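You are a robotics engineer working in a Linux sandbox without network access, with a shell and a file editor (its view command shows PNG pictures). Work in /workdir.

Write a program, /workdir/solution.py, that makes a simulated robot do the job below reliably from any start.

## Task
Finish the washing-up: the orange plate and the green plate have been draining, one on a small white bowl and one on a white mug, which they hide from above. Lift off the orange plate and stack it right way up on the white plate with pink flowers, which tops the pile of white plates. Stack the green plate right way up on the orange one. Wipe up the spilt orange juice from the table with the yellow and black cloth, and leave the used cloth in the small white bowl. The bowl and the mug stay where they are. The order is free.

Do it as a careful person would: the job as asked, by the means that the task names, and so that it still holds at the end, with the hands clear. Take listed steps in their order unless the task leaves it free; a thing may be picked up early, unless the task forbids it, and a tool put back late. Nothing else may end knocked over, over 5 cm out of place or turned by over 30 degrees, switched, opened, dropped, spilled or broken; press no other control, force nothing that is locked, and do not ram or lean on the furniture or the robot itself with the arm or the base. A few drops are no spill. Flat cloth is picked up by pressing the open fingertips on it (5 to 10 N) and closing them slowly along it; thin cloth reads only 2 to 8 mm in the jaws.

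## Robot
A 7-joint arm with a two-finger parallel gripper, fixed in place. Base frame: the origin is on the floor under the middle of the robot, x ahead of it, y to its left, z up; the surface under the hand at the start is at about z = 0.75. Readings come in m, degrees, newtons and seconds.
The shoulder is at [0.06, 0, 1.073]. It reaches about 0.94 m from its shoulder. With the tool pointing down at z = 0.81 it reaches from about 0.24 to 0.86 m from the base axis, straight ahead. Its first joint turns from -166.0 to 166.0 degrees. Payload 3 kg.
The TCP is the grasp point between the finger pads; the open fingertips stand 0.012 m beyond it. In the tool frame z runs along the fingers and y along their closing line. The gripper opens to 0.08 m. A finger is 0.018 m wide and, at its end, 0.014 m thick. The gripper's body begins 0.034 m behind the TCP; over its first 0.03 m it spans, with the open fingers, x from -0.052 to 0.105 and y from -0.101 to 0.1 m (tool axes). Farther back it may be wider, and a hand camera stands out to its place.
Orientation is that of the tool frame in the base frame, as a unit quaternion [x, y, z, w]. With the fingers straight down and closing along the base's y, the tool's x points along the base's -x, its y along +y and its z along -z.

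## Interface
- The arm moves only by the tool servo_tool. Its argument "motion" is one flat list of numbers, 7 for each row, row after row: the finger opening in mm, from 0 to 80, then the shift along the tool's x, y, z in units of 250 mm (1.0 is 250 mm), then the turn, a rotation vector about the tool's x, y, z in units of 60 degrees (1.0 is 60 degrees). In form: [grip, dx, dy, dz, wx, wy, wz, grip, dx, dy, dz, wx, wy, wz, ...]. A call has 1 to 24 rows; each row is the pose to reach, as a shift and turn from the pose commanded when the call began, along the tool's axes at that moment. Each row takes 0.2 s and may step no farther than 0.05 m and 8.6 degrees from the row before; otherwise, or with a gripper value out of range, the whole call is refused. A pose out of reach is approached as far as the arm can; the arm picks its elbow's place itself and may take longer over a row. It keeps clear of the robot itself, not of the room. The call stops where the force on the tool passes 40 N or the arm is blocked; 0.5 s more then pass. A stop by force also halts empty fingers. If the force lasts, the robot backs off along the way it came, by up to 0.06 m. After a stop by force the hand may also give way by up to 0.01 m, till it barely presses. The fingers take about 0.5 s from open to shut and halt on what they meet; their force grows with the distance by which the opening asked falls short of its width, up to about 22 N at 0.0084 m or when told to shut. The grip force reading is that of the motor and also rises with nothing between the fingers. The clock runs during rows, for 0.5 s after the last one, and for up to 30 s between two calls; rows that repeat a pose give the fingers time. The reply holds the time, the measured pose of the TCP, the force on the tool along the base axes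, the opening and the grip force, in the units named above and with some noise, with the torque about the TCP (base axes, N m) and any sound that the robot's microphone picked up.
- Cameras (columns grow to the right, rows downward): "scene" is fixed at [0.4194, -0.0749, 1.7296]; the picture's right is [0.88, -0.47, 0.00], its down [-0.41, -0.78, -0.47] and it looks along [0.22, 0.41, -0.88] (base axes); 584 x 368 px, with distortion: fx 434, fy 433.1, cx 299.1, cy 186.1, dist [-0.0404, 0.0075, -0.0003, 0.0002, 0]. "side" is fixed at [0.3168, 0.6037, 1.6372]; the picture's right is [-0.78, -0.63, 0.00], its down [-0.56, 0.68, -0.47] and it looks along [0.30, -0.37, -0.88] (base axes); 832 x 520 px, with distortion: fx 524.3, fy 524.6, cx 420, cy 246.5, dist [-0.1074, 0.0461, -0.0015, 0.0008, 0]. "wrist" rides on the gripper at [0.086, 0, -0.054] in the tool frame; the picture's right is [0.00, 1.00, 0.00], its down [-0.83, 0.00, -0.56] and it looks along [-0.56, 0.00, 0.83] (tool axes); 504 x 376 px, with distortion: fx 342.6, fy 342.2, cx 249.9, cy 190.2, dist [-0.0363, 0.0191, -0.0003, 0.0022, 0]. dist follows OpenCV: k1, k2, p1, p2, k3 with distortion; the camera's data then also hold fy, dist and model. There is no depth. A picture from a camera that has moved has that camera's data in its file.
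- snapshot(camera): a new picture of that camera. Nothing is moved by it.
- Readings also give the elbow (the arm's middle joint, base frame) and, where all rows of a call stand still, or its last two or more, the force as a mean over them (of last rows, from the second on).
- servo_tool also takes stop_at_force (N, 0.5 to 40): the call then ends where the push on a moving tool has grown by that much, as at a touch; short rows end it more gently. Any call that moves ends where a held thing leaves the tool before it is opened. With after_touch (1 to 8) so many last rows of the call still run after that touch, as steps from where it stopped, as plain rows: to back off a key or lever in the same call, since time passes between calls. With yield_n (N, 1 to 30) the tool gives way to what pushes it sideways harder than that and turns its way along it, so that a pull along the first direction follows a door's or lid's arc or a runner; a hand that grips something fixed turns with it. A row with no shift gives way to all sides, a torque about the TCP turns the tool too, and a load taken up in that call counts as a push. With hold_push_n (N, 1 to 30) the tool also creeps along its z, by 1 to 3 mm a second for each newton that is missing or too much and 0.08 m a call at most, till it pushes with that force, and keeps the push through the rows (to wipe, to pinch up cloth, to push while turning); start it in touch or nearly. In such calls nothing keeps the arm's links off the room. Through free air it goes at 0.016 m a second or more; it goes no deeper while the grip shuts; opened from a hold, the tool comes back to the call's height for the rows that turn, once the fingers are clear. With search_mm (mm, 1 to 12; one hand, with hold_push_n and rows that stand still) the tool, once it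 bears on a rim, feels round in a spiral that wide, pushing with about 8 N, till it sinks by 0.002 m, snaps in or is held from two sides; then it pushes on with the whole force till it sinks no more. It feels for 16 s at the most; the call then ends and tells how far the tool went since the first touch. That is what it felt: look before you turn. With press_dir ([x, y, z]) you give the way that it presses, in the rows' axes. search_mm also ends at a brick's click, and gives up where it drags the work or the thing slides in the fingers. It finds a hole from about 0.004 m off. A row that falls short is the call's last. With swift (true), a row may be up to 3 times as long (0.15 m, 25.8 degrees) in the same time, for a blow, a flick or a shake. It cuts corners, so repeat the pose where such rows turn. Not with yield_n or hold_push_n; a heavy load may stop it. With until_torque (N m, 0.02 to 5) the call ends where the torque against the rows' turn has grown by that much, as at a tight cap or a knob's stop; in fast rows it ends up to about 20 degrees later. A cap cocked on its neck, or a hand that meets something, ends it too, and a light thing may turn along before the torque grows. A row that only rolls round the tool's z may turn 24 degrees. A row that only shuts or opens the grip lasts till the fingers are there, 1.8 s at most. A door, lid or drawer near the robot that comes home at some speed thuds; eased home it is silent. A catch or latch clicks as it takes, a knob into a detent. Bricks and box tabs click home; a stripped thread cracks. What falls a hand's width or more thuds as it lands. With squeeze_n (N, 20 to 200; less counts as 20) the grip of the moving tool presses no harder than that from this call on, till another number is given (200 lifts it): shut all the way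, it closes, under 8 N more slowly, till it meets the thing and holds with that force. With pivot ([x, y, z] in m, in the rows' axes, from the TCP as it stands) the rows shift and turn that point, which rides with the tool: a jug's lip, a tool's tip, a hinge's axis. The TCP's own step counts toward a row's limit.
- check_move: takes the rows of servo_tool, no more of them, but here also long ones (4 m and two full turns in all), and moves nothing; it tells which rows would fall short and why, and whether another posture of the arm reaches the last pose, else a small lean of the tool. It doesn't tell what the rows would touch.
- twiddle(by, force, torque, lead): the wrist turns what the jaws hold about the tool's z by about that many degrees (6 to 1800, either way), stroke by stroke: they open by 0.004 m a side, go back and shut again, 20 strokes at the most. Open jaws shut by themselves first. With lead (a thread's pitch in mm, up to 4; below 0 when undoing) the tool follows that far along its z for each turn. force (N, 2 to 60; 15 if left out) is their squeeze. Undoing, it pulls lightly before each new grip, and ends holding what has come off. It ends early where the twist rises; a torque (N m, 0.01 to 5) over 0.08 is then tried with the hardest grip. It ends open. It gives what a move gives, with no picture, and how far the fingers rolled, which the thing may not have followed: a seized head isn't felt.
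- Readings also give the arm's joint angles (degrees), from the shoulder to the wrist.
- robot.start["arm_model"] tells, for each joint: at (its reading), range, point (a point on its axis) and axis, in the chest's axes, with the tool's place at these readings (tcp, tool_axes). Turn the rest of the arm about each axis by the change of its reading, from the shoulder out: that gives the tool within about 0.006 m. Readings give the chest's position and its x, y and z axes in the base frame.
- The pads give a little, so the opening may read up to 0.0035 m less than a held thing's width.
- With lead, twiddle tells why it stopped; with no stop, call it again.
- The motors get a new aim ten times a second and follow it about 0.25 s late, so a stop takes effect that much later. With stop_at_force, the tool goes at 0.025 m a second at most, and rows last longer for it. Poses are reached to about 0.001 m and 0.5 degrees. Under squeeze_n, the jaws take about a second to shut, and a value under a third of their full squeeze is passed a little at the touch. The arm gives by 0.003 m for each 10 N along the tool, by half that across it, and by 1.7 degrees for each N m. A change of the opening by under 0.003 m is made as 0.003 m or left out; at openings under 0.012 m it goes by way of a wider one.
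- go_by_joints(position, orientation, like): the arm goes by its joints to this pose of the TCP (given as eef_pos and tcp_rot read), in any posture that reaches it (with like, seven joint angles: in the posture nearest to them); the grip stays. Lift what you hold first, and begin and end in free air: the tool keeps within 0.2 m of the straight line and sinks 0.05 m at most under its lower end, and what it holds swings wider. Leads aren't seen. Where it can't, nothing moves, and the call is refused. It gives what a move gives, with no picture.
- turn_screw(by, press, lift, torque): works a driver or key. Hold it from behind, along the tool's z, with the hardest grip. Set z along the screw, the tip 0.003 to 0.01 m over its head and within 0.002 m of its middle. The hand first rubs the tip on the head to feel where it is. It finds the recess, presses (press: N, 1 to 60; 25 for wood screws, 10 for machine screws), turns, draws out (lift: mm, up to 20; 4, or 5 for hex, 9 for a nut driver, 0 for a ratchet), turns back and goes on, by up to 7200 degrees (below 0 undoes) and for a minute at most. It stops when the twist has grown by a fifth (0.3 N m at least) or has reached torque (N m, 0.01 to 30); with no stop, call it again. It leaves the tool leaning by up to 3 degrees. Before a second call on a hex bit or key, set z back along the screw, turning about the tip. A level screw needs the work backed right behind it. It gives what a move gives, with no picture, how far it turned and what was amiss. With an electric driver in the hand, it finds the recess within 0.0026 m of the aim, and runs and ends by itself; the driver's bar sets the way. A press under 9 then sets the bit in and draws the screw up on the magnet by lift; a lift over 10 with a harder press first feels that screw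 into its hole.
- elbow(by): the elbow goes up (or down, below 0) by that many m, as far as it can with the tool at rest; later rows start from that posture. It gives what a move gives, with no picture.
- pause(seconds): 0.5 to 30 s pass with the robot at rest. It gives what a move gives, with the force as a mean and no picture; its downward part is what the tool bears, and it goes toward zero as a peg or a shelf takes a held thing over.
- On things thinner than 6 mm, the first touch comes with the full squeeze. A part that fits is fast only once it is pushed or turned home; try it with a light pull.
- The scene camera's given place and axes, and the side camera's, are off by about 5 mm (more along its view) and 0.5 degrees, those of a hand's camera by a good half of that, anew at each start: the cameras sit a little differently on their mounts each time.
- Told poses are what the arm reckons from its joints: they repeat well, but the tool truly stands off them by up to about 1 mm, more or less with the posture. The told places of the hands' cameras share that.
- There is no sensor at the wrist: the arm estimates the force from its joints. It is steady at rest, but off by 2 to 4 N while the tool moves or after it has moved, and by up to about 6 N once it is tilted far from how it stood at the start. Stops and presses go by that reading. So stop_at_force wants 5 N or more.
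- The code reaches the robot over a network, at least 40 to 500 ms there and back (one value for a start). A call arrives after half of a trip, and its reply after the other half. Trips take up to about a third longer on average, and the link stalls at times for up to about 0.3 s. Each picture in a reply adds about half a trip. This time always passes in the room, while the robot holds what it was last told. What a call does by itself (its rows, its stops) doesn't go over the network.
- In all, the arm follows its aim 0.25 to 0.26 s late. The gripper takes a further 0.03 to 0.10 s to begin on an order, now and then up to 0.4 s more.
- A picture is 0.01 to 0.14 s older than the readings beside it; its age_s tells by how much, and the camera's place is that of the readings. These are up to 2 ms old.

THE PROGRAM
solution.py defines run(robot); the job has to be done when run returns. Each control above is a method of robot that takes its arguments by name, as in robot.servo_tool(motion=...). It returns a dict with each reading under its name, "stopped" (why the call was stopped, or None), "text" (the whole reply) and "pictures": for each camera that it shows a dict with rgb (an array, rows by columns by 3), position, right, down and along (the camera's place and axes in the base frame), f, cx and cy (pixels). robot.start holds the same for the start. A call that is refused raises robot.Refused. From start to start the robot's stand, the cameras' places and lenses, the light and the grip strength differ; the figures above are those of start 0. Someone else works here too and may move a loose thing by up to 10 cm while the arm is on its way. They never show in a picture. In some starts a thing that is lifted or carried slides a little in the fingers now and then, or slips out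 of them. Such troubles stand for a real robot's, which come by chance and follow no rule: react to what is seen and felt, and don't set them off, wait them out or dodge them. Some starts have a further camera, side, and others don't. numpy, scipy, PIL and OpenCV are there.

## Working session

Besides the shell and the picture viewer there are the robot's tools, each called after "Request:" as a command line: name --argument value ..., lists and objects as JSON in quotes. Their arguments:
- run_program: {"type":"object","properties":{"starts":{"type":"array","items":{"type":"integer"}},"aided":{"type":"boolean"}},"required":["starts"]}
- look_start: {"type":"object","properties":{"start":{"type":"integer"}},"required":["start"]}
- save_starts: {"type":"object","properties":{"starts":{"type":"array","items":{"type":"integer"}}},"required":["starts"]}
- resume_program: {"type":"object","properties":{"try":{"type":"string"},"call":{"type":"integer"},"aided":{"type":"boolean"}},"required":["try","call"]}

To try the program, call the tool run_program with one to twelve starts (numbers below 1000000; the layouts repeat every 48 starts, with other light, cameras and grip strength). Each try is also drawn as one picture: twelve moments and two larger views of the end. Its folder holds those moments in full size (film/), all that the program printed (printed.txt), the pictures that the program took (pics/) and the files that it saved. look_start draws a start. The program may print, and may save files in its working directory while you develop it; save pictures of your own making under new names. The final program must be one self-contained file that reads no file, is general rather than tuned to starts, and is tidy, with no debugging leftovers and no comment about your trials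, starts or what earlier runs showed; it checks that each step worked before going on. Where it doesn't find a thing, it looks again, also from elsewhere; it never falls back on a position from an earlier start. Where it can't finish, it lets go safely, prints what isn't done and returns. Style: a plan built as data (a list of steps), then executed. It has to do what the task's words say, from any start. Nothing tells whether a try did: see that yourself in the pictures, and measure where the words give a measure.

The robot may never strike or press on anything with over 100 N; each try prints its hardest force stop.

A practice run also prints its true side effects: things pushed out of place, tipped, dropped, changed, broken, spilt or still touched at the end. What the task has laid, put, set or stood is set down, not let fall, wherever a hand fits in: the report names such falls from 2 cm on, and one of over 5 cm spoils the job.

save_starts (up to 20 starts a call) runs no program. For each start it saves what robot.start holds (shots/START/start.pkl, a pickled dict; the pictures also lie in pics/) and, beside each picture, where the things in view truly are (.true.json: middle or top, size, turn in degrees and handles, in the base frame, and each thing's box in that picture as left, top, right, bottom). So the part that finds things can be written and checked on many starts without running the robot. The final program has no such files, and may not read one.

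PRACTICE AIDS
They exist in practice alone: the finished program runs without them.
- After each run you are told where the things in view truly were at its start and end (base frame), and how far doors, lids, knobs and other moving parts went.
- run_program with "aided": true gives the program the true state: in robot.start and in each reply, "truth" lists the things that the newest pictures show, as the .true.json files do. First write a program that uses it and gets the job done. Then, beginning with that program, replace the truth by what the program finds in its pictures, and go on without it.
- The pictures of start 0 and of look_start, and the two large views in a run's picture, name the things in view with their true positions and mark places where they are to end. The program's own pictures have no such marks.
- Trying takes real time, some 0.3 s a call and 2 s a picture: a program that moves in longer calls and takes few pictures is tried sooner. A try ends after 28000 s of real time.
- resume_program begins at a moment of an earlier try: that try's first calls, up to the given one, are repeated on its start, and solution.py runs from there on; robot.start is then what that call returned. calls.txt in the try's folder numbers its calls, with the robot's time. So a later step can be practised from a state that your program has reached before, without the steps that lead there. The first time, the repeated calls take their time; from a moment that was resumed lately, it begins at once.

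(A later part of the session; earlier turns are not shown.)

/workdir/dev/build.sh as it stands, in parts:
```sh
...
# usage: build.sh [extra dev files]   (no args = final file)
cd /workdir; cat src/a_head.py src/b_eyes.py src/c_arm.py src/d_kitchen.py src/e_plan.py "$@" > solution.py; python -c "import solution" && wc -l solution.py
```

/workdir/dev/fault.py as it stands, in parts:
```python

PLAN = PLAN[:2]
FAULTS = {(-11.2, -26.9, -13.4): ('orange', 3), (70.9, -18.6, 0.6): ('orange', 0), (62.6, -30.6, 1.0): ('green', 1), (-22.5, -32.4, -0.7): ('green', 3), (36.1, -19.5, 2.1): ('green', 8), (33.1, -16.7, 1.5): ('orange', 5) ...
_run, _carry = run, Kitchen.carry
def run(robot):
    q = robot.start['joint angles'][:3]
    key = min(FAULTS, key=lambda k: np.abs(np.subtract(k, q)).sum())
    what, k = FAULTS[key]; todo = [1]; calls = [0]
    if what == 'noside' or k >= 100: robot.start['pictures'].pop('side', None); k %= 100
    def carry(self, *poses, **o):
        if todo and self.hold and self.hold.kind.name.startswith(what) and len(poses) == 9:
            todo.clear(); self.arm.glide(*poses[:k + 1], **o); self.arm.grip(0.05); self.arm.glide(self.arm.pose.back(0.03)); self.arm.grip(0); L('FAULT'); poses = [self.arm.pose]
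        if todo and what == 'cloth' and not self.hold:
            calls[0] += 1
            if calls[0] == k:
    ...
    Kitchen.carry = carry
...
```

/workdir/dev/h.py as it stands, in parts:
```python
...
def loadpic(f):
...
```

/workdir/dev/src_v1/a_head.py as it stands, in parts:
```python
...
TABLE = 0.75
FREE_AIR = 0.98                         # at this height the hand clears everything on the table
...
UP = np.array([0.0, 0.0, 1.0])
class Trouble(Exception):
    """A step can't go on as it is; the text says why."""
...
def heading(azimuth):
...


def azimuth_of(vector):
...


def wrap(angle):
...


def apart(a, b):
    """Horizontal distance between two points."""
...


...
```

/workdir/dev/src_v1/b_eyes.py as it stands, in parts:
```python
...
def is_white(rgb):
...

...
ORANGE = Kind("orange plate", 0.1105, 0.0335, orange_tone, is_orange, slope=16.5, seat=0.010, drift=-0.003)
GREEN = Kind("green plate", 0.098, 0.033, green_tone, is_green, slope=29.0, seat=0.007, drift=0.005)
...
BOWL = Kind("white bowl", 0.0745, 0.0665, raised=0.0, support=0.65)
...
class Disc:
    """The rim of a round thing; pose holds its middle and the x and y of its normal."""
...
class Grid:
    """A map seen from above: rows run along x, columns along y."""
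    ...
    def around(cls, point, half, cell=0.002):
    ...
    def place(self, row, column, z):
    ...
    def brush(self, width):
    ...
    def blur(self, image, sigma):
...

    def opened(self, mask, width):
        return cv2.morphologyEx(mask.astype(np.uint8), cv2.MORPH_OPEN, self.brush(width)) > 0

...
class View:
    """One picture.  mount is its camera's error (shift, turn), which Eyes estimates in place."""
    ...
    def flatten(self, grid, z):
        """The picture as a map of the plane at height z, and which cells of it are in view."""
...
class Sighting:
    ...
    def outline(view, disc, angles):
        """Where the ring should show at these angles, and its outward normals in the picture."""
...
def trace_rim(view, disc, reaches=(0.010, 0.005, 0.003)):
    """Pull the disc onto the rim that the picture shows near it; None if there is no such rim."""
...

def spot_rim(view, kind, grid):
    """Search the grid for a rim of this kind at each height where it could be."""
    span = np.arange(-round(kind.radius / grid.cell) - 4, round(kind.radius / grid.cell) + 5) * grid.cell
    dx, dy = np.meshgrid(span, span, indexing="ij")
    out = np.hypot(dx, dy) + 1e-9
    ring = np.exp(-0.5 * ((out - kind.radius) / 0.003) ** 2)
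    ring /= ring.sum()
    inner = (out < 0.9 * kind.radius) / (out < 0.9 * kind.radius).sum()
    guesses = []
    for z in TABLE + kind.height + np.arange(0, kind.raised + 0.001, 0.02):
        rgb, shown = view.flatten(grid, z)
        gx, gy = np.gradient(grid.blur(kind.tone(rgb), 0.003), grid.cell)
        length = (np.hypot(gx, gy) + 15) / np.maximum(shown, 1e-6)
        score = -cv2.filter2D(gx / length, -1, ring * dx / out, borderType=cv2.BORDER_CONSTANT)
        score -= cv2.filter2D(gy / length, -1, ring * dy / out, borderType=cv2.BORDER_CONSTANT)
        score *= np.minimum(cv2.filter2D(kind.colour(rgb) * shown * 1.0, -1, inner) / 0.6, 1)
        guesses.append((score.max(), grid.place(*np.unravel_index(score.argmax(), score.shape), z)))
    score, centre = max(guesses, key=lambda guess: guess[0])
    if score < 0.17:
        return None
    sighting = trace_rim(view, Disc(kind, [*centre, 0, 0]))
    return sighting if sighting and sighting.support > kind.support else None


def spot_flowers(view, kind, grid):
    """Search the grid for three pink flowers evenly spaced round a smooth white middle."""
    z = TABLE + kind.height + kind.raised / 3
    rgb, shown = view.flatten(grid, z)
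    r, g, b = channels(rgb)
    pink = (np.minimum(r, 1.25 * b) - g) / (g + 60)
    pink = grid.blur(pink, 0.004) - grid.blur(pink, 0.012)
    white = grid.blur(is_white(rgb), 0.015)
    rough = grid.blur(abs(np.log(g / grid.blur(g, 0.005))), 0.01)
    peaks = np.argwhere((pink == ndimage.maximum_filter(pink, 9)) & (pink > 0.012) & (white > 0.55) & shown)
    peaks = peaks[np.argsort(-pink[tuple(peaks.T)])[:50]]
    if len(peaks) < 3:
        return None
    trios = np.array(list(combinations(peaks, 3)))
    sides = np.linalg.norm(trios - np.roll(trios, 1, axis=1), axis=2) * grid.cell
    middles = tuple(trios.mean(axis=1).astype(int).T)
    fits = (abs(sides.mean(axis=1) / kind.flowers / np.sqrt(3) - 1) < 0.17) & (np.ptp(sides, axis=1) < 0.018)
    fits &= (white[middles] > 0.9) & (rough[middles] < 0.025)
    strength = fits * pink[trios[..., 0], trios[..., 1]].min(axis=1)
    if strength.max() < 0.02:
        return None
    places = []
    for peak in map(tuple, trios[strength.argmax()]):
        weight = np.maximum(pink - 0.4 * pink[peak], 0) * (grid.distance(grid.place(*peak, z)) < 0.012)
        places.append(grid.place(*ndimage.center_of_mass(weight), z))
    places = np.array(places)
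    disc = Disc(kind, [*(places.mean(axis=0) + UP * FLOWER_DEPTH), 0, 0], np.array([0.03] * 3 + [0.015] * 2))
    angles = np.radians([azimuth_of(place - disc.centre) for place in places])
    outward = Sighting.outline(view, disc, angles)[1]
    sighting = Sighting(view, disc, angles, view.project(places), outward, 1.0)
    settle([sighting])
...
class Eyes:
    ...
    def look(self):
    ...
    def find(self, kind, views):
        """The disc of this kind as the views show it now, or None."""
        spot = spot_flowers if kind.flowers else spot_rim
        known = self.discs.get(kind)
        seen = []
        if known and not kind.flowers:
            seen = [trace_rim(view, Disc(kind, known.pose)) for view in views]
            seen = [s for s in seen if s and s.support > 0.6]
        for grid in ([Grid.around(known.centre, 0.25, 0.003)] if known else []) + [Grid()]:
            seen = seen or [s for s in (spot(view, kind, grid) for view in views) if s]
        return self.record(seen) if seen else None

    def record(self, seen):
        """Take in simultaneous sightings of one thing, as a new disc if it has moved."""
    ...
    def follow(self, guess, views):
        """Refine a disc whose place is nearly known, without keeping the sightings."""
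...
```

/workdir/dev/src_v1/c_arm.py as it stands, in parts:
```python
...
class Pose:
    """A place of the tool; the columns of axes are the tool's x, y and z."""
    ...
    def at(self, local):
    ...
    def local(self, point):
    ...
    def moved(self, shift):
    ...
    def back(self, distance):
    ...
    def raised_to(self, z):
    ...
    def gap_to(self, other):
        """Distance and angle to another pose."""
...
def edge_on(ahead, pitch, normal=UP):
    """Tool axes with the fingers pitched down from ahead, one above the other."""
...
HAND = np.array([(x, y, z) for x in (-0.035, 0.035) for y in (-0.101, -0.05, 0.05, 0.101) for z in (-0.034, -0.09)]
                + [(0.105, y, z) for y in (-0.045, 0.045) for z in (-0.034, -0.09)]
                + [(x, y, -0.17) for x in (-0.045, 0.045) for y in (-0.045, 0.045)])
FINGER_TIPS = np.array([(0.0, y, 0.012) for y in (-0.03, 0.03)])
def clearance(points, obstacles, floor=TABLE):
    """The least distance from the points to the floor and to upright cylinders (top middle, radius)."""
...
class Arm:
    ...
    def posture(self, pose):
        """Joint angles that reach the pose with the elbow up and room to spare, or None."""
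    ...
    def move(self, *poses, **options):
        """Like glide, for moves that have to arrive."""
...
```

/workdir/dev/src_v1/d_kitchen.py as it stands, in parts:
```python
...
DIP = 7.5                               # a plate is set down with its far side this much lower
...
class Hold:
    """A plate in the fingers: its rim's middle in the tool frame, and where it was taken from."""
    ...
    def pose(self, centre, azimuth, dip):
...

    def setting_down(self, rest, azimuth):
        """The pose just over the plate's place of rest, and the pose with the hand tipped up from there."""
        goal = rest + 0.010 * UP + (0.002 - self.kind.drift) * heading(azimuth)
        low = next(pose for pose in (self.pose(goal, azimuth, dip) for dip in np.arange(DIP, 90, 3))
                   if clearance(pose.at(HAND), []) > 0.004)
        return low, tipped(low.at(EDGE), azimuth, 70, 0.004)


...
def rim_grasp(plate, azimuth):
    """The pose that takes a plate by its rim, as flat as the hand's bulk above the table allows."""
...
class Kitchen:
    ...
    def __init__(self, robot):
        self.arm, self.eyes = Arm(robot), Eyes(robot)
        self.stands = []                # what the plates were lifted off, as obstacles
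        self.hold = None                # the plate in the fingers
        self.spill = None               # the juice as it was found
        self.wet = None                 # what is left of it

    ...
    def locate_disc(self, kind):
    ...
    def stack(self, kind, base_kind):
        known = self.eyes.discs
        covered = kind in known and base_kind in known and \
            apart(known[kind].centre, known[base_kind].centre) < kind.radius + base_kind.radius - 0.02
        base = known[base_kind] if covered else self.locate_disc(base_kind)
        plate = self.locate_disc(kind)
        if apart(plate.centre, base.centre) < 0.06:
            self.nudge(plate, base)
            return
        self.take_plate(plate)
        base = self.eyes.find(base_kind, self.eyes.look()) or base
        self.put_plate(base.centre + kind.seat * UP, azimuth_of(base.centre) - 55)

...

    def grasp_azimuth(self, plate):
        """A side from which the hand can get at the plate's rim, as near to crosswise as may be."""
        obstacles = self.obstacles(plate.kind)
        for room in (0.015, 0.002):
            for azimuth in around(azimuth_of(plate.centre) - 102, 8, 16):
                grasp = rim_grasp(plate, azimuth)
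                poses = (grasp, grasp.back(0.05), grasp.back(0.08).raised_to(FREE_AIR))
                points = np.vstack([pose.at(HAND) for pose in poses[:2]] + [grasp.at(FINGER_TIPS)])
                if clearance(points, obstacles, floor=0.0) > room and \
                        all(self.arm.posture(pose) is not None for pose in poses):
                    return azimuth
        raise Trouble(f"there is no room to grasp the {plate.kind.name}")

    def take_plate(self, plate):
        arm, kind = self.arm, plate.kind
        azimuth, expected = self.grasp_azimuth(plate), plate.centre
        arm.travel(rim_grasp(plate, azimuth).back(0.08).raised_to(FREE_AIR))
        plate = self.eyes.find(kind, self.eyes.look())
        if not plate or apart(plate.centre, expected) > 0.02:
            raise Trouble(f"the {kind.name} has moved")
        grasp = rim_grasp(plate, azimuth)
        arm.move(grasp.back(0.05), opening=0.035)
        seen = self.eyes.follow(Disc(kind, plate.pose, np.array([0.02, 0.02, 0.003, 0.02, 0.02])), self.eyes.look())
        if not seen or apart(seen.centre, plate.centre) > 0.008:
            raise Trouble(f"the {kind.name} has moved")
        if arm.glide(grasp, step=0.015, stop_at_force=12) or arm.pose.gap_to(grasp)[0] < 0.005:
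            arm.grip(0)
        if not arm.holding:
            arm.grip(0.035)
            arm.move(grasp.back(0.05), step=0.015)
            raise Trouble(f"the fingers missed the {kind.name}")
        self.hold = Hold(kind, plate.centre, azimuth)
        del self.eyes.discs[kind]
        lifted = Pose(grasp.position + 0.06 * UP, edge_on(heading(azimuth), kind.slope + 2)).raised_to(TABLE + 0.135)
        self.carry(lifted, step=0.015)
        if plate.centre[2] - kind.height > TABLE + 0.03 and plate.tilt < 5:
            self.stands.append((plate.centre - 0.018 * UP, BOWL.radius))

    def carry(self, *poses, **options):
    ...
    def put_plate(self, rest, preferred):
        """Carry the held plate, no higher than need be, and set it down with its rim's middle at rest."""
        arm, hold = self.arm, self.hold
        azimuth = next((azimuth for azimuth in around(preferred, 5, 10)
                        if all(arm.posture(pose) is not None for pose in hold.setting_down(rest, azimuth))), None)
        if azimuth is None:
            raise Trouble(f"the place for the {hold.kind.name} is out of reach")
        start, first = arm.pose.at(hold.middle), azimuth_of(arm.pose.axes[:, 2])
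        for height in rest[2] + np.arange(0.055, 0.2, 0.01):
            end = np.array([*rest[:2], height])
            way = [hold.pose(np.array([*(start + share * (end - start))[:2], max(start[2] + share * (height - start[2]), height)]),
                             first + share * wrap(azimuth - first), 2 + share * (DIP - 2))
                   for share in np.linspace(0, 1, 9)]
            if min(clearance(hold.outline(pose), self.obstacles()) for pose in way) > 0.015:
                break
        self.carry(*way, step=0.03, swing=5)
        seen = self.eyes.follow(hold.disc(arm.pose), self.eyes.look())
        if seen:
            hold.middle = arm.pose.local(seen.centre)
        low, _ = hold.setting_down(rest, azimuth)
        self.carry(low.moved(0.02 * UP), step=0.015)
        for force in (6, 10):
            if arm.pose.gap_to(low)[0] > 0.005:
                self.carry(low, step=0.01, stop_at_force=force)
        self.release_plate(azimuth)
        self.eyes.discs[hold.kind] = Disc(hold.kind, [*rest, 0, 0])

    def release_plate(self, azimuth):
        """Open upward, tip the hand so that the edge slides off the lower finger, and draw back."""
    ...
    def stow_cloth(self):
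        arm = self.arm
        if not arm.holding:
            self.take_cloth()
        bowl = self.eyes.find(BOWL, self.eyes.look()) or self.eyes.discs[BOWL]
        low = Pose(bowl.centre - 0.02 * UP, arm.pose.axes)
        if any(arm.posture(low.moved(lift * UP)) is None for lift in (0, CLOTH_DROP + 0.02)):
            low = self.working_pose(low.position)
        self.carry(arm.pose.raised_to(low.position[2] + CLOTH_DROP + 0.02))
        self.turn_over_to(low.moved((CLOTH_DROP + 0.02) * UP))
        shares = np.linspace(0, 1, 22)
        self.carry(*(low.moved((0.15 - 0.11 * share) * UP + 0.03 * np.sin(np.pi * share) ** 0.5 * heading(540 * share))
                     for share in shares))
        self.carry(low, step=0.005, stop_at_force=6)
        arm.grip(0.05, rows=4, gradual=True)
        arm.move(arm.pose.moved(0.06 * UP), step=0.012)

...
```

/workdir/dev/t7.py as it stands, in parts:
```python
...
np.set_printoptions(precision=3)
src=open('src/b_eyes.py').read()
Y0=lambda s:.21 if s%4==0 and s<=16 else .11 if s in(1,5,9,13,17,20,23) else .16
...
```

```bash
cd /workdir; python - <<'E'
import re
p='src/b_eyes.py'; s=open(p).read()
old=s[s.index('def spot_rim('):s.index('def spot_flowers(')]
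new='''def guess_rim(view, kind, grid):
    """The score and middle of the best level rim of this kind, over all heights where it could be."""
    span = np.arange(-round(kind.radius / grid.cell) - 4, round(kind.radius / grid.cell) + 5) * grid.cell
    dx, dy = np.meshgrid(span, span, indexing="ij")
    out = np.hypot(dx, dy) + 1e-9
    ring = np.exp(-0.5 * ((out - kind.radius) / 0.003) ** 2)
    ring /= ring.sum()
    guesses = []
    for z in TABLE + kind.height + np.arange(0, kind.raised + 0.001, 0.02):
        rgb, shown = view.flatten(grid, z)
        gx, gy = np.gradient(grid.blur(kind.tone(rgb), 0.003), grid.cell)
        length = (np.hypot(gx, gy) + 15) / np.maximum(shown, 1e-6)
        score = -cv2.filter2D(gx / length, -1, ring * dx / out, borderType=cv2.BORDER_CONSTANT)
        score -= cv2.filter2D(gy / length, -1, ring * dy / out, borderType=cv2.BORDER_CONSTANT)
        score *= np.minimum(grid.share(kind.colour(rgb) & shown, 0.9 * kind.radius) / 0.6, 1)
        guesses.append((score.max(), grid.place(*np.unravel_index(score.argmax(), score.shape), z)))
    return max(guesses, key=lambda guess: guess[0])


def spot_rim(view, kind, grid):
    score, centre = guess_rim(view, kind, grid)
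    sighting = score > 0.17 and trace_rim(view, Disc(kind, [*centre, 0, 0]))
    return sighting if sighting and sighting.support > kind.support else None


def spot_leaning(views, kind):
    """Sightings of a plate that leans on something.  It takes two views to tell which way it leans."""
    wide, tries = np.array([0.03, 0.03, 0.03, 0.25, 0.25]), [[]]
    for view in views:
        score, centre = guess_rim(view, kind, Grid())
        for azimuth in range(0, 360, 60) if score > 0.1 else ():
            disc = Disc(kind, [*centre, *(0.45 * heading(azimuth)[:2])], wide)
            sighting = trace_rim(view, disc, (0.03, 0.02, 0.01, 0.005, 0.003))
            if sighting and sighting.support > kind.support:
                seen = [trace_rim(other, Disc(kind, disc.pose), (0.02, 0.01, 0.005, 0.003)) for other in views]
                tries.append([s for s in seen if s and s.support > kind.support])
    seen = max(tries, key=lambda seen: sum(s.support for s in seen))
    return seen if len(seen) > 1 else []


'''
s=s.replace(old,new)
s=s.replace('''    def opened(self, mask, width):''','''    def share(self, mask, radius):
        """For each cell, the share of the circle round it that the mask fills."""
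        circle = self.brush(2 * radius)
        return cv2.filter2D(mask.astype(np.float32), -1, circle / circle.sum())

    def opened(self, mask, width):''')
old=s[s.index('    fits = (abs(sides.mean'):s.index('    places = []\n')]
new='''    pinks = pink[trios[..., 0], trios[..., 1]]
    fits = (abs(sides.mean(axis=1) / kind.flowers / np.sqrt(3) - 1) < 0.17) & (np.ptp(sides, axis=1) < 0.011)
    fits &= (grid.share(shown & ~is_white(rgb), 0.09)[middles] < 0.04) & (rough[middles] < 0.025)
    strength = fits * (pinks.min(axis=1) > 0.33 * pinks.max(axis=1)) * pinks.min(axis=1)
    if strength.max() < 0.03:
        return None
'''
s=s.replace(old,new)
s=s.replace('''            seen = seen or [s for s in (spot(view, kind, grid) for view in views) if s]
        return''','''            seen = seen or [s for s in (spot(view, kind, grid) for view in views) if s]
        if kind.seat:
            seen = seen or spot_leaning(views, kind)
        return''')
open(p,'w').write(s)
E
cat > dev/t8.py <<'E'
import sys; sys.path.insert(0,'dev')
from h import *
np.set_printoptions(precision=3)
run=sys.argv[1]; kind=dict(o=ORANGE,g=GREEN)[sys.argv[2]]
fs=sorted(glob.glob(run+'/pics/*.png'))
for i in range(int(sys.argv[3]),int(sys.argv[4]),3):
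    vs=[View(f.split('_')[-1][:-4],loadpic(f),np.zeros(6)) for f in fs[i:i+3]]
    for V in (vs,[v for v in vs if v.camera!='side']):
        t=time.time(); seen=spot_leaning(V,kind)
        print(fs[i][-13:],[(s.view.camera,round(s.support,2),s.disc.pose) for s in seen],'%.1fs'%(time.time()-t))
E
python dev/t8.py runs/012_start11 o 21 45; python dev/t7.py
```

```text
038_scene.png [] 2.2s
038_scene.png [] 1.2s
041_scene.png [] 2.2s
041_scene.png [] 1.2s
046_scene.png [('scene', np.float64(0.82), array([ 0.732,  0.156,  0.813, -0.644, -0.231])), ('side', np.float64(0.83), array([ 0.72 ,  0.164,  0.807, -0.632, -0.246]))] 2.1s
046_scene.png [] 1.1s
050_scene.png [('scene', np.float64(0.83), array([ 0.732,  0.156,  0.813, -0.645, -0.231])), ('side', np.float64(0.84), array([ 0.72 ,  0.164,  0.807, -0.635, -0.247]))] 2.1s
050_scene.png [] 1.0s
054_scene.png [('scene', np.float64(0.83), array([ 0.732,  0.156,  0.812, -0.647, -0.23 ])), ('side', np.float64(0.83), array([ 0.72 ,  0.164,  0.807, -0.635, -0.246]))] 2.3s
054_scene.png [] 1.3s
059_scene.png [] 2.3s
059_scene.png [] 1.2s
063_scene.png [] 2.3s
063_scene.png [] 1.4s
067_scene.png [] 1.6s
067_scene.png [] 0.9s
scene 77 
 min [ 0.067  0.085  0.091  0.     0.985  0.607 -0.015] 
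 5% [ 0.068  0.087  0.094  0.     0.999  0.72  -0.012] 
 max [0.155 0.181 0.185 0.005 1.    0.954 0.008]
side 97 
 min [ 0.06   0.088  0.113  0.     0.979  0.4   -0.01 ] 
 5% [ 0.061  0.095  0.119  0.     0.986  0.412 -0.008] 
 max [0.155 0.168 0.203 0.006 1.    0.847 0.007]
wrist 15 
 min [ 0.109  0.115  0.146  0.     0.984  0.658 -0.01 ] 
 5% [ 0.112  0.141  0.156  0.     0.988  0.674 -0.007] 
 max [0.17  0.196 0.203 0.004 0.999 0.939 0.001]
012_start7/pics/000_scene.png [-0.002  0.002 -0.018] [0.126 0.133 0.144 0.    1.   ]
012_start7/pics/001_scene.png [-0.002  0.002 -0.018] [0.125 0.13  0.142 0.    1.   ]
012_start7/pics/010_scene.png [-0.002  0.002 -0.018] [0.126 0.132 0.145 0.    1.   ]
012_start7/pics/015_scene.png [-0.002  0.002 -0.018] [0.124 0.131 0.146 0.    1.   ]
012_start7/pics/019_scene.png [-0.002  0.002 -0.019] [0.123 0.132 0.146 0.    1.   ]
012_start7/pics/026_scene.png [-0.002  0.002 -0.018] [0.124 0.133 0.144 0.    1.   ]
012_start9/pics/000_scene.png [-0.004  0.002 -0.019] [0.083 0.102 0.104 0.002 1.   ]
012_start9/pics/001_scene.png [-0.004  0.002 -0.019] [0.084 0.102 0.103 0.002 1.   ]
012_start9/pics/011_scene.png [-0.004  0.002 -0.019] [0.087 0.106 0.111 0.002 1.   ]
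```

```bash
cd /workdir; python - <<'E'
p='src/b_eyes.py'; s=open(p).read()
old=s[s.index('def spot_leaning('):s.index('def spot_flowers(')]
new='''def spot_leaning(views, earlier, kind):
    """Sightings of a plate that leans on something.  Two leans fit each view, so the others decide."""
    wide, tries = np.array([0.03, 0.03, 0.03, 0.25, 0.25]), [[]]
    for view in views:
        score, centre = guess_rim(view, kind, Grid())
        for azimuth in range(0, 360, 60) if score > 0.1 else ():
            disc = Disc(kind, [*centre, *(0.45 * heading(azimuth)[:2])], wide)
            sighting = trace_rim(view, disc, (0.03, 0.02, 0.01, 0.005, 0.003))
            if sighting and sighting.support > kind.support and disc.tilt < 50:
                others = [trace_rim(other, Disc(kind, disc.pose), (0.02, 0.01, 0.005, 0.003))
                          for other in views + earlier if other is not view]
                tries.append([sighting] + [s for s in others if s and s.support > kind.support])
    return max(tries, key=lambda seen: sum(s.support for s in seen))


'''
s=s.replace(old,new)
old=s[s.index('        if known and not kind.flowers:'):s.index('        return self.record(seen) if seen')]
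new='''        if known and not kind.flowers and known.tilt < 12:
            seen = [trace_rim(view, Disc(kind, known.pose)) for view in views]
            seen = [s for s in seen if s and s.support > 0.6]
        for grid in ([Grid.around(known.centre, 0.25, 0.003)] if known else []) + [Grid()]:
            seen = seen or [s for s in (spot(view, kind, grid) for view in views) if s]
        if kind.seat and (not seen or max(s.disc.tilt for s in seen) > 12):
            earlier = [s.view for s in self.sightings if s.disc is known]
            seen = spot_leaning(views, earlier[-2:], kind) or seen
'''
s=s.replace(old,new)
open(p,'w').write(s)

p='src/d_kitchen.py'; s=open(p).read()
old=s[s.index('        known = self.eyes.discs\n        covered'):s.index('        plate = self.locate_disc(kind)\n        if apart(plate.centre, base.centre) < 0.06')]
new='''        plate = self.eyes.discs.get(kind) or self.locate_disc(kind)
        base = self.eyes.discs.get(base_kind)
        if not base or apart(plate.centre, base.centre) > kind.radius + base_kind.radius:
            base = self.locate_disc(base_kind)
'''
s=s.replace(old,new)
old=s[s.index('    def grasp_azimuth('):s.index('    def take_plate(')]
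new='''    def grasp_azimuth(self, plate):
        """A side from which the hand gets at the plate's rim: flat, and as near to crosswise as may be."""
        obstacles = self.obstacles(plate.kind)
        grasps = {azimuth: rim_grasp(plate, azimuth) for azimuth in around(azimuth_of(plate.centre) - 102, 8, 22)}
        steepness = {azimuth: -grasp.axes[:, 2] @ plate.normal for azimuth, grasp in grasps.items()}
        flattest = min(steepness.values())
        for room in (0.015, 0.002):
            for azimuth in sorted(grasps, key=lambda azimuth: int((steepness[azimuth] - flattest) / 0.15)):
                grasp = grasps[azimuth]
                poses = (grasp, grasp.back(0.05), grasp.back(0.08).raised_to(FREE_AIR))
                points = np.vstack([pose.at(HAND) for pose in poses[:2]] + [grasp.at(FINGER_TIPS)])
                fits = clearance(points, obstacles, floor=0.0) > room and points[:, 2].min() > TABLE - 0.003
                missed = any(abs(wrap(azimuth - other)) < 20 for other in self.missed_from)
                if fits and not missed and all(self.arm.posture(pose) is not None for pose in poses):
                    return azimuth
        raise Trouble(f"there is no room to grasp the {plate.kind.name}")

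'''
s=s.replace(old,new)
s=s.replace('''            arm.move(grasp.back(0.05), step=0.015)
            raise Trouble(f"the fingers missed''','''            arm.move(grasp.back(0.05), step=0.015)
            self.missed_from.append(azimuth)
            raise Trouble(f"the fingers missed''')
s=s.replace('''        self.hold = Hold(kind, plate.centre, azimuth)
        del self.eyes.discs[kind]
        lifted = Pose(grasp.position + 0.06 * UP, edge_on(heading(azimuth), kind.slope + 2)).raised_to(TABLE + 0.135)
        self.carry(lifted, step=0.015)
        if plate.centre[2] - kind.height > TABLE + 0.03 and plate.tilt < 5:
            self.stands.append((plate.centre - 0.018 * UP, BOWL.radius))
''','''        self.hold, self.missed_from = Hold(kind, plate.centre, azimuth), []
        del self.eyes.discs[kind]
        if plate.centre[2] - kind.height > TABLE + 0.03 and plate.tilt < 3:
            self.stands.append((plate.centre - 0.018 * UP, BOWL.radius))
        loose = grasp.moved(0.03 * UP - 0.06 * plate.normal * [1, 1, 0])
        level = Pose(loose.position + 0.03 * UP, edge_on(heading(azimuth), kind.slope + 2))
        self.carry(loose, level.raised_to(TABLE + 0.135), step=0.015, swing=5)
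''')
s=s.replace('''        self.hold = None                # the plate in the fingers
''','''        self.hold = None                # the plate in the fingers
        self.missed_from = []           # azimuths from which the fingers failed to get a plate
''')
old=s[s.index('        start, first = arm.pose.at(hold.middle)'):s.index('        self.release_plate(azimuth)')]
new='''        for height in rest[2] + np.arange(0.055, 0.2, 0.01):
            way = hold.way(arm.pose, np.array([*rest[:2], height]), azimuth)
            if min(clearance(hold.outline(pose), self.obstacles()) for pose in way) > 0.015:
                break
        self.carry(*way, step=0.03, swing=5)
        seen = self.eyes.follow(hold.disc(arm.pose), self.eyes.look())
        if seen:
            hold.middle = arm.pose.local(seen.centre)
        low, _ = hold.setting_down(rest, azimuth)
        self.carry(low.moved(0.02 * UP), step=0.015, stop_at_force=12)
        for force in (6, 10):
            if arm.pose.gap_to(low)[0] > 0.005:
                self.carry(low, step=0.01, stop_at_force=force)
        if arm.pose.gap_to(low)[0] > 0.03:
            self.carry(way[-1], step=0.015)
            raise Trouble(f"something is in the way of the {hold.kind.name}")
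'''
s=s.replace(old,new)
s=s.replace('''    def setting_down(self, rest, azimuth):''','''    def way(self, pose, end, azimuth):
        """Poses that take the plate's middle to end, never below it, and turn the hand to the azimuth."""
        start, first = pose.at(self.middle), azimuth_of(pose.axes[:, 2])
        start[2] = max(start[2], end[2])
        return [self.pose(start + share * (end - start), first + share * wrap(azimuth - first),
                          2 + share * (DIP - 2)) for share in np.linspace(0, 1, 9)]

    def setting_down(self, rest, azimuth):''')
old=s[s.index('        shares = np.linspace(0, 1, 22)'):s.index('        self.carry(low, step=0.005, stop_at_force=6)')]
new='''        coil = [(0.15 - 0.11 * share) * UP + 0.03 * np.sin(np.pi * share) ** 0.5 * heading(540 * share)
                for share in np.linspace(0, 1, 22)]
        self.carry(*map(low.moved, coil))
'''
s=s.replace(old,new)
open(p,'w').write(s)
E
sed -i 's/spot_leaning(V,kind)/spot_leaning(V,[],kind)/; s/round(s.support,2)/float(round(s.support,2))/' dev/t8.py
python dev/t8.py runs/012_start11 o 21 42
python dev/mkfault.py 2 3:orange:3 11:orange:5 7:green:3 2:orange:104 13:green:102 8:green:105 && dev/build.sh dev/trace.py dev/fault.py; awk 'length>115' src/*.py
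```

```text
038_scene.png [('wrist', 0.51, array([0.753, 0.173, 0.819, 0.487, 0.254]))] 2.1s
038_scene.png [('wrist', 0.51, array([0.753, 0.173, 0.819, 0.487, 0.254]))] 1.1s
041_scene.png [('wrist', 0.51, array([0.753, 0.173, 0.819, 0.487, 0.254]))] 2.0s
041_scene.png [('wrist', 0.51, array([0.753, 0.173, 0.819, 0.487, 0.254]))] 1.1s
046_scene.png [('side', 0.83, array([ 0.72 ,  0.163,  0.808, -0.633, -0.241])), ('scene', 0.82, array([ 0.732,  0.156,  0.813, -0.644, -0.231]))] 2.0s
046_scene.png [('scene', 0.86, array([0.742, 0.162, 0.812, 0.5  , 0.608]))] 1.1s
050_scene.png [('side', 0.84, array([ 0.72 ,  0.164,  0.807, -0.633, -0.247])), ('scene', 0.83, array([ 0.732,  0.156,  0.813, -0.645, -0.231]))] 1.9s
050_scene.png [('scene', 0.85, array([0.742, 0.162, 0.811, 0.502, 0.604]))] 0.9s
054_scene.png [('scene', 0.82, array([ 0.733,  0.156,  0.811, -0.642, -0.228])), ('side', 0.83, array([ 0.72 ,  0.164,  0.807, -0.635, -0.246]))] 2.1s
054_scene.png [('scene', 0.85, array([0.742, 0.162, 0.811, 0.501, 0.602]))] 1.2s
059_scene.png [('side', 0.84, array([ 0.72 ,  0.163,  0.808, -0.632, -0.242]))] 2.1s
059_scene.png [] 1.2s
063_scene.png [('scene', 0.78, array([0.742, 0.162, 0.812, 0.522, 0.594]))] 2.1s
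063_scene.png [('scene', 0.78, array([0.742, 0.162, 0.812, 0.522, 0.594]))] 1.2s
1218 solution.py
        seen = self.eyes.follow(Disc(kind, plate.pose, np.array([0.02, 0.02, 0.003, 0.02, 0.02])), self.eyes.look())
```

Request:
run_program --starts '[3,11,7,2,13,8]'

```text
start 3: the program ran to its end; ended at 94 s after 68 calls; force stops 3, the hardest at 57 N; side effects: none; picture: runs/013_start3/film.png
truly, at the start (base frame, m): plastic plate middle [0.58, 0.16, 0.819], turned -90.0 degrees; flowered plate middle [0.886, 0.211, 0.802], turned -90.0 degrees; ribbed plate middle [0.39, 0.3, 0.847], turned -90.0 degrees; microfibre cloth middle [0.715, 0.463, 0.768], its own corners [[0.607, 0.496, 0.755], [0.715, 0.46, 0.753], [0.763, 0.423, 0.753], [0.717, 0.46, 0.791]], 31% lying open; cereal bowl middle [0.58, 0.16, 0.784], turned -90.0 degrees; tumbler middle [0.61, -0.075, 0.796], turned -90.0 degrees; tumbler middle [0.622, -0.168, 0.796], turned -90.0 degrees; spoon middle [0.548, -0.39, 0.759], turned 93.0 degrees; spoon middle [0.592, -0.39, 0.759], turned 88.0 degrees; fork middle [0.636, -0.39, 0.761], turned 92.0 degrees
truly, at the end (base frame, m): plastic plate middle [0.711, 0.188, 0.823], turned -76.0 degrees; flowered plate middle [0.886, 0.211, 0.802], turned -90.0 degrees; ribbed plate middle [0.39, 0.3, 0.847], turned -90.0 degrees; microfibre cloth middle [0.715, 0.463, 0.768], its own corners [[0.607, 0.496, 0.755], [0.715, 0.46, 0.753], [0.763, 0.423, 0.753], [0.717, 0.46, 0.791]], 31% lying open; cereal bowl middle [0.58, 0.16, 0.784], turned -90.0 degrees; tumbler middle [0.61, -0.075, 0.796], turned -90.0 degrees; lettered plate middle [0.885, 0.211, 0.794], turned -90.0 degrees; large soup plate middle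 [0.88, 0.22, 0.787], turned -90.0 degrees; large soup plate middle [0.884, 0.224, 0.777], turned 40.0 degrees; large soup plate middle [0.884, 0.223, 0.769], turned -80.0 degrees; tumbler middle [0.622, -0.168, 0.796], turned -90.0 degrees; dish rack middle [0.845, -0.296, 0.815], turned -90.0 degrees; hanging loop middle [0.754, 0.395, 0.753]; drip tray middle [0.845, -0.295, 0.756], turned -90.0 degrees
Not yet (stack the orange plate on the flowered plate): the orange plate isn't in the fingers.
Not yet (stack the orange plate on the flowered plate): a move ended early: stopped in row 4: the force on the tool passed its limit at 40 N (the readings are from after the stop); the commanded pose is now the measured one.
Not yet (stack the orange plate on the flowered plate): a move ended early: stopped in row 3: the force on the tool passed its limit at 40 N (the readings are from after the stop); the commanded pose is now the measured one.
Not yet (stack the orange plate on the flowered plate): a move ended early: stopped in row 4: the force on the tool passed its limit at 57 N (the readings are from after the stop); the commanded pose is now the measured one.
Not done: stack the orange plate on the flowered plate (a move ended early: stopped in row 4: the force on the tool passed its limit at 57 N (the readings are from after the stop); the commanded pose is now the measured one).
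Not done: stack the green plate on the orange plate (an earlier step isn't done).

start 11: the program ran to its end; ended at 160 s after 110 calls; force stops 0; side effects: none; picture: runs/013_start11/film.png
truly, at the start (base frame, m): plastic plate middle [0.58, 0.16, 0.819], turned -90.0 degrees; flowered plate middle [0.886, 0.211, 0.802], turned -90.0 degrees; ribbed plate middle [0.39, 0.3, 0.847], turned -90.0 degrees; microfibre cloth middle [0.715, 0.463, 0.768], its own corners [[0.607, 0.496, 0.755], [0.715, 0.46, 0.753], [0.763, 0.423, 0.753], [0.717, 0.46, 0.791]], 31% lying open; enamel mug middle [0.39, 0.285, 0.79], turned -90.0 degrees
truly, at the end (base frame, m): plastic plate middle [0.885, 0.213, 0.813], turned -35.0 degrees; ribbed plate middle [0.888, 0.21, 0.819], turned -69.0 degrees; microfibre cloth middle [0.715, 0.463, 0.768], its own corners [[0.607, 0.496, 0.755], [0.715, 0.46, 0.753], [0.763, 0.423, 0.753], [0.717, 0.46, 0.791]], 31% lying open; cereal bowl middle [0.58, 0.159, 0.784], turned -91.0 degrees; lettered plate middle [0.888, 0.214, 0.793], turned -90.0 degrees; large soup plate middle [0.883, 0.223, 0.786], turned -91.0 degrees; large soup plate middle [0.884, 0.224, 0.777], turned 40.0 degrees; large soup plate middle [0.884, 0.223, 0.769], turned -80.0 degrees; hanging loop middle [0.754, 0.395, 0.753]; tumbler middle [0.61, -0.075, 0.796], turned -90.0 degrees
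truly, parts that move: room door turns from 0 (shut) to 85 (open) degrees: 0 at the start, 0 to 0 on the way, 0 at the end
Not yet (stack the orange plate on the flowered plate): the orange plate isn't in the fingers.
The washing-up is finished.

start 7: the program ran to its end; ended at 170 s after 114 calls; force stops 0; side effects: cereal bowl was pushed out of place; cloth was laid on the spill, not wiped over it; picture: runs/013_start7/film.png
truly, at the start (base frame, m): plastic plate middle [0.58, 0.16, 0.819], turned -90.0 degrees; flowered plate middle [0.886, 0.212, 0.802], turned -90.0 degrees; ribbed plate middle [0.39, 0.3, 0.847], turned -90.0 degrees; microfibre cloth middle [0.715, 0.464, 0.768], its own corners [[0.606, 0.496, 0.755], [0.715, 0.46, 0.753], [0.763, 0.423, 0.753], [0.717, 0.46, 0.791]], 31% lying open; cereal bowl middle [0.58, 0.16, 0.784], turned -90.0 degrees; tumbler middle [0.61, -0.075, 0.796], turned -90.0 degrees; tumbler middle [0.622, -0.168, 0.796], turned -90.0 degrees; spoon middle [0.548, -0.39, 0.759], turned 93.0 degrees; spoon middle [0.592, -0.39, 0.759], turned 88.0 degrees; fork middle [0.636, -0.39, 0.761], turned 92.0 degrees
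truly, at the end (base frame, m): plastic plate middle [0.925, 0.213, 0.827], turned -43.0 degrees; flowered plate middle [0.902, 0.212, 0.805], turned -87.0 degrees; ribbed plate middle [0.875, 0.216, 0.833], turned 0.0 degrees; microfibre cloth middle [0.715, 0.464, 0.767], its own corners [[0.606, 0.496, 0.756], [0.715, 0.46, 0.753], [0.762, 0.422, 0.752], [0.717, 0.46, 0.791]], 31% lying open; cereal bowl middle [0.63, 0.083, 0.784], turned -158.0 degrees; lettered plate middle [0.888, 0.213, 0.793], turned -90.0 degrees; large soup plate middle [0.883, 0.222, 0.786], turned -91.0 degrees; large soup plate middle [0.884, 0.224, 0.777], turned 40.0 degrees; large soup plate middle [0.884, 0.223, 0.769], turned -80.0 degrees; hanging loop middle [0.754, 0.394, 0.752]; tumbler middle [0.61, -0.075, 0.796], turned -90.0 degrees
truly, parts that move: room door turns from 0 (shut) to 85 (open) degrees: 0 at the start, 0 to 0 on the way, 0 at the end
Not yet (stack the green plate on the orange plate): the green plate isn't in the fingers.
The washing-up is finished.

start 2: the program ran to its end; ended at 147 s after 89 calls; force stops 0; side effects: none; picture: runs/013_start2/film.png
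truly, at the start (base frame, m): plastic plate middle [0.58, 0.16, 0.819], turned -90.0 degrees; flowered plate middle [0.886, 0.211, 0.802], turned -90.0 degrees; ribbed plate middle [0.39, 0.3, 0.847], turned -90.0 degrees; microfibre cloth middle [0.715, 0.463, 0.768], its own corners [[0.607, 0.496, 0.755], [0.715, 0.46, 0.753], [0.763, 0.423, 0.753], [0.717, 0.46, 0.791]], 31% lying open; enamel mug middle [0.39, 0.285, 0.79], turned -90.0 degrees; tumbler middle [0.61, -0.075, 0.796], turned -90.0 degrees
truly, at the end (base frame, m): plastic plate middle [0.886, 0.214, 0.813], turned -36.0 degrees; flowered plate middle [0.888, 0.214, 0.801], turned -90.0 degrees; ribbed plate middle [0.888, 0.211, 0.819], turned -69.0 degrees; microfibre cloth middle [0.715, 0.463, 0.767], its own corners [[0.607, 0.496, 0.755], [0.715, 0.46, 0.753], [0.763, 0.422, 0.752], [0.717, 0.46, 0.791]], 31% lying open; lettered plate middle [0.888, 0.214, 0.793], turned -90.0 degrees; large soup plate middle [0.883, 0.223, 0.786], turned -91.0 degrees; large soup plate middle [0.884, 0.224, 0.777], turned 40.0 degrees; large soup plate middle [0.884, 0.223, 0.769], turned -80.0 degrees; hanging loop middle [0.754, 0.395, 0.752]; tumbler middle [0.61, -0.075, 0.796], turned -90.0 degrees
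truly, parts that move: room door turns from 0 (shut) to 85 (open) degrees: 0 at the start, 0 to 0 on the way, 0 at the end
Not yet (stack the orange plate on the flowered plate): the orange plate isn't in the fingers.
The washing-up is finished.

start 13: the program ran to its end; ended at 152 s after 92 calls; force stops 0; side effects: none; picture: runs/013_start13/film.png
truly, at the start (base frame, m): plastic plate middle [0.58, 0.11, 0.819], turned -90.0 degrees; flowered plate middle [0.886, 0.162, 0.802], turned -90.0 degrees; ribbed plate middle [0.39, 0.25, 0.847], turned -90.0 degrees; microfibre cloth middle [0.715, 0.414, 0.768], its own corners [[0.606, 0.446, 0.755], [0.715, 0.41, 0.753], [0.763, 0.373, 0.753], [0.717, 0.41, 0.791]], 31% lying open; cereal bowl middle [0.58, 0.11, 0.784], turned -90.0 degrees; enamel mug middle [0.39, 0.235, 0.79], turned -90.0 degrees; tumbler middle [0.61, -0.125, 0.796], turned -90.0 degrees; tumbler middle [0.622, -0.218, 0.796], turned -90.0 degrees
truly, at the end (base frame, m): plastic plate middle [0.884, 0.165, 0.814], turned -42.0 degrees; flowered plate middle [0.886, 0.163, 0.802], turned -90.0 degrees; ribbed plate middle [0.886, 0.166, 0.82], turned -43.0 degrees; microfibre cloth middle [0.715, 0.414, 0.768], its own corners [[0.606, 0.446, 0.755], [0.715, 0.41, 0.753], [0.763, 0.373, 0.753], [0.717, 0.41, 0.791]], 31% lying open; cereal bowl middle [0.58, 0.109, 0.784], turned -90.0 degrees; lettered plate middle [0.886, 0.162, 0.794], turned -90.0 degrees; large soup plate middle [0.881, 0.171, 0.787], turned -90.0 degrees; large soup plate middle [0.884, 0.174, 0.777], turned 40.0 degrees; large soup plate middle [0.884, 0.173, 0.769], turned -80.0 degrees; hanging loop middle [0.754, 0.346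, 0.753]; tumbler middle [0.61, -0.125, 0.796], turned -90.0 degrees
truly, parts that move: room door turns from 0 (shut) to 85 (open) degrees: 0 at the start, 0 to 0 on the way, 0 at the end
Not yet (stack the green plate on the orange plate): the green plate isn't in the fingers.
The washing-up is finished.

start 8: the program ran to its end; ended at 139 s after 98 calls; force stops 0; side effects: none; picture: runs/013_start8/film.png
truly, at the start (base frame, m): plastic plate middle [0.58, 0.21, 0.819], turned -90.0 degrees; flowered plate middle [0.886, 0.261, 0.802], turned -90.0 degrees; ribbed plate middle [0.39, 0.35, 0.847], turned -90.0 degrees; microfibre cloth middle [0.715, 0.513, 0.768], its own corners [[0.607, 0.546, 0.755], [0.715, 0.51, 0.753], [0.763, 0.473, 0.753], [0.717, 0.51, 0.791]], 31% lying open; tumbler middle [0.61, -0.025, 0.796], turned -90.0 degrees; enamel mug middle [0.39, 0.335, 0.79], turned -90.0 degrees; tumbler middle [0.622, -0.118, 0.796], turned -90.0 degrees; lettered plate middle [0.885, 0.261, 0.794], turned -90.0 degrees; large soup plate middle [0.88, 0.27, 0.787], turned -90.0 degrees
truly, at the end (base frame, m): plastic plate middle [0.891, 0.262, 0.815], turned -47.0 degrees; flowered plate middle [0.886, 0.261, 0.802], turned -90.0 degrees; ribbed plate middle [0.888, 0.264, 0.821], turned -82.0 degrees; microfibre cloth middle [0.715, 0.513, 0.767], its own corners [[0.607, 0.546, 0.755], [0.715, 0.51, 0.753], [0.763, 0.473, 0.752], [0.717, 0.51, 0.791]], 31% lying open; cereal bowl middle [0.574, 0.203, 0.784], turned -88.0 degrees; lettered plate middle [0.885, 0.262, 0.794], turned -90.0 degrees; large soup plate middle [0.881, 0.271, 0.787], turned -90.0 degrees; large soup plate middle [0.884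, 0.274, 0.777], turned 40.0 degrees; large soup plate middle [0.884, 0.273, 0.769], turned -80.0 degrees; hanging loop middle [0.754, 0.445, 0.752]; tumbler middle [0.61, -0.025, 0.796], turned -90.0 degrees
truly, parts that move: room door turns from 0 (shut) to 85 (open) degrees: 0 at the start, 0 to 0 on the way, 0 at the end
Not yet (stack the green plate on the orange plate): the green plate isn't in the fingers.
The washing-up is finished.
```

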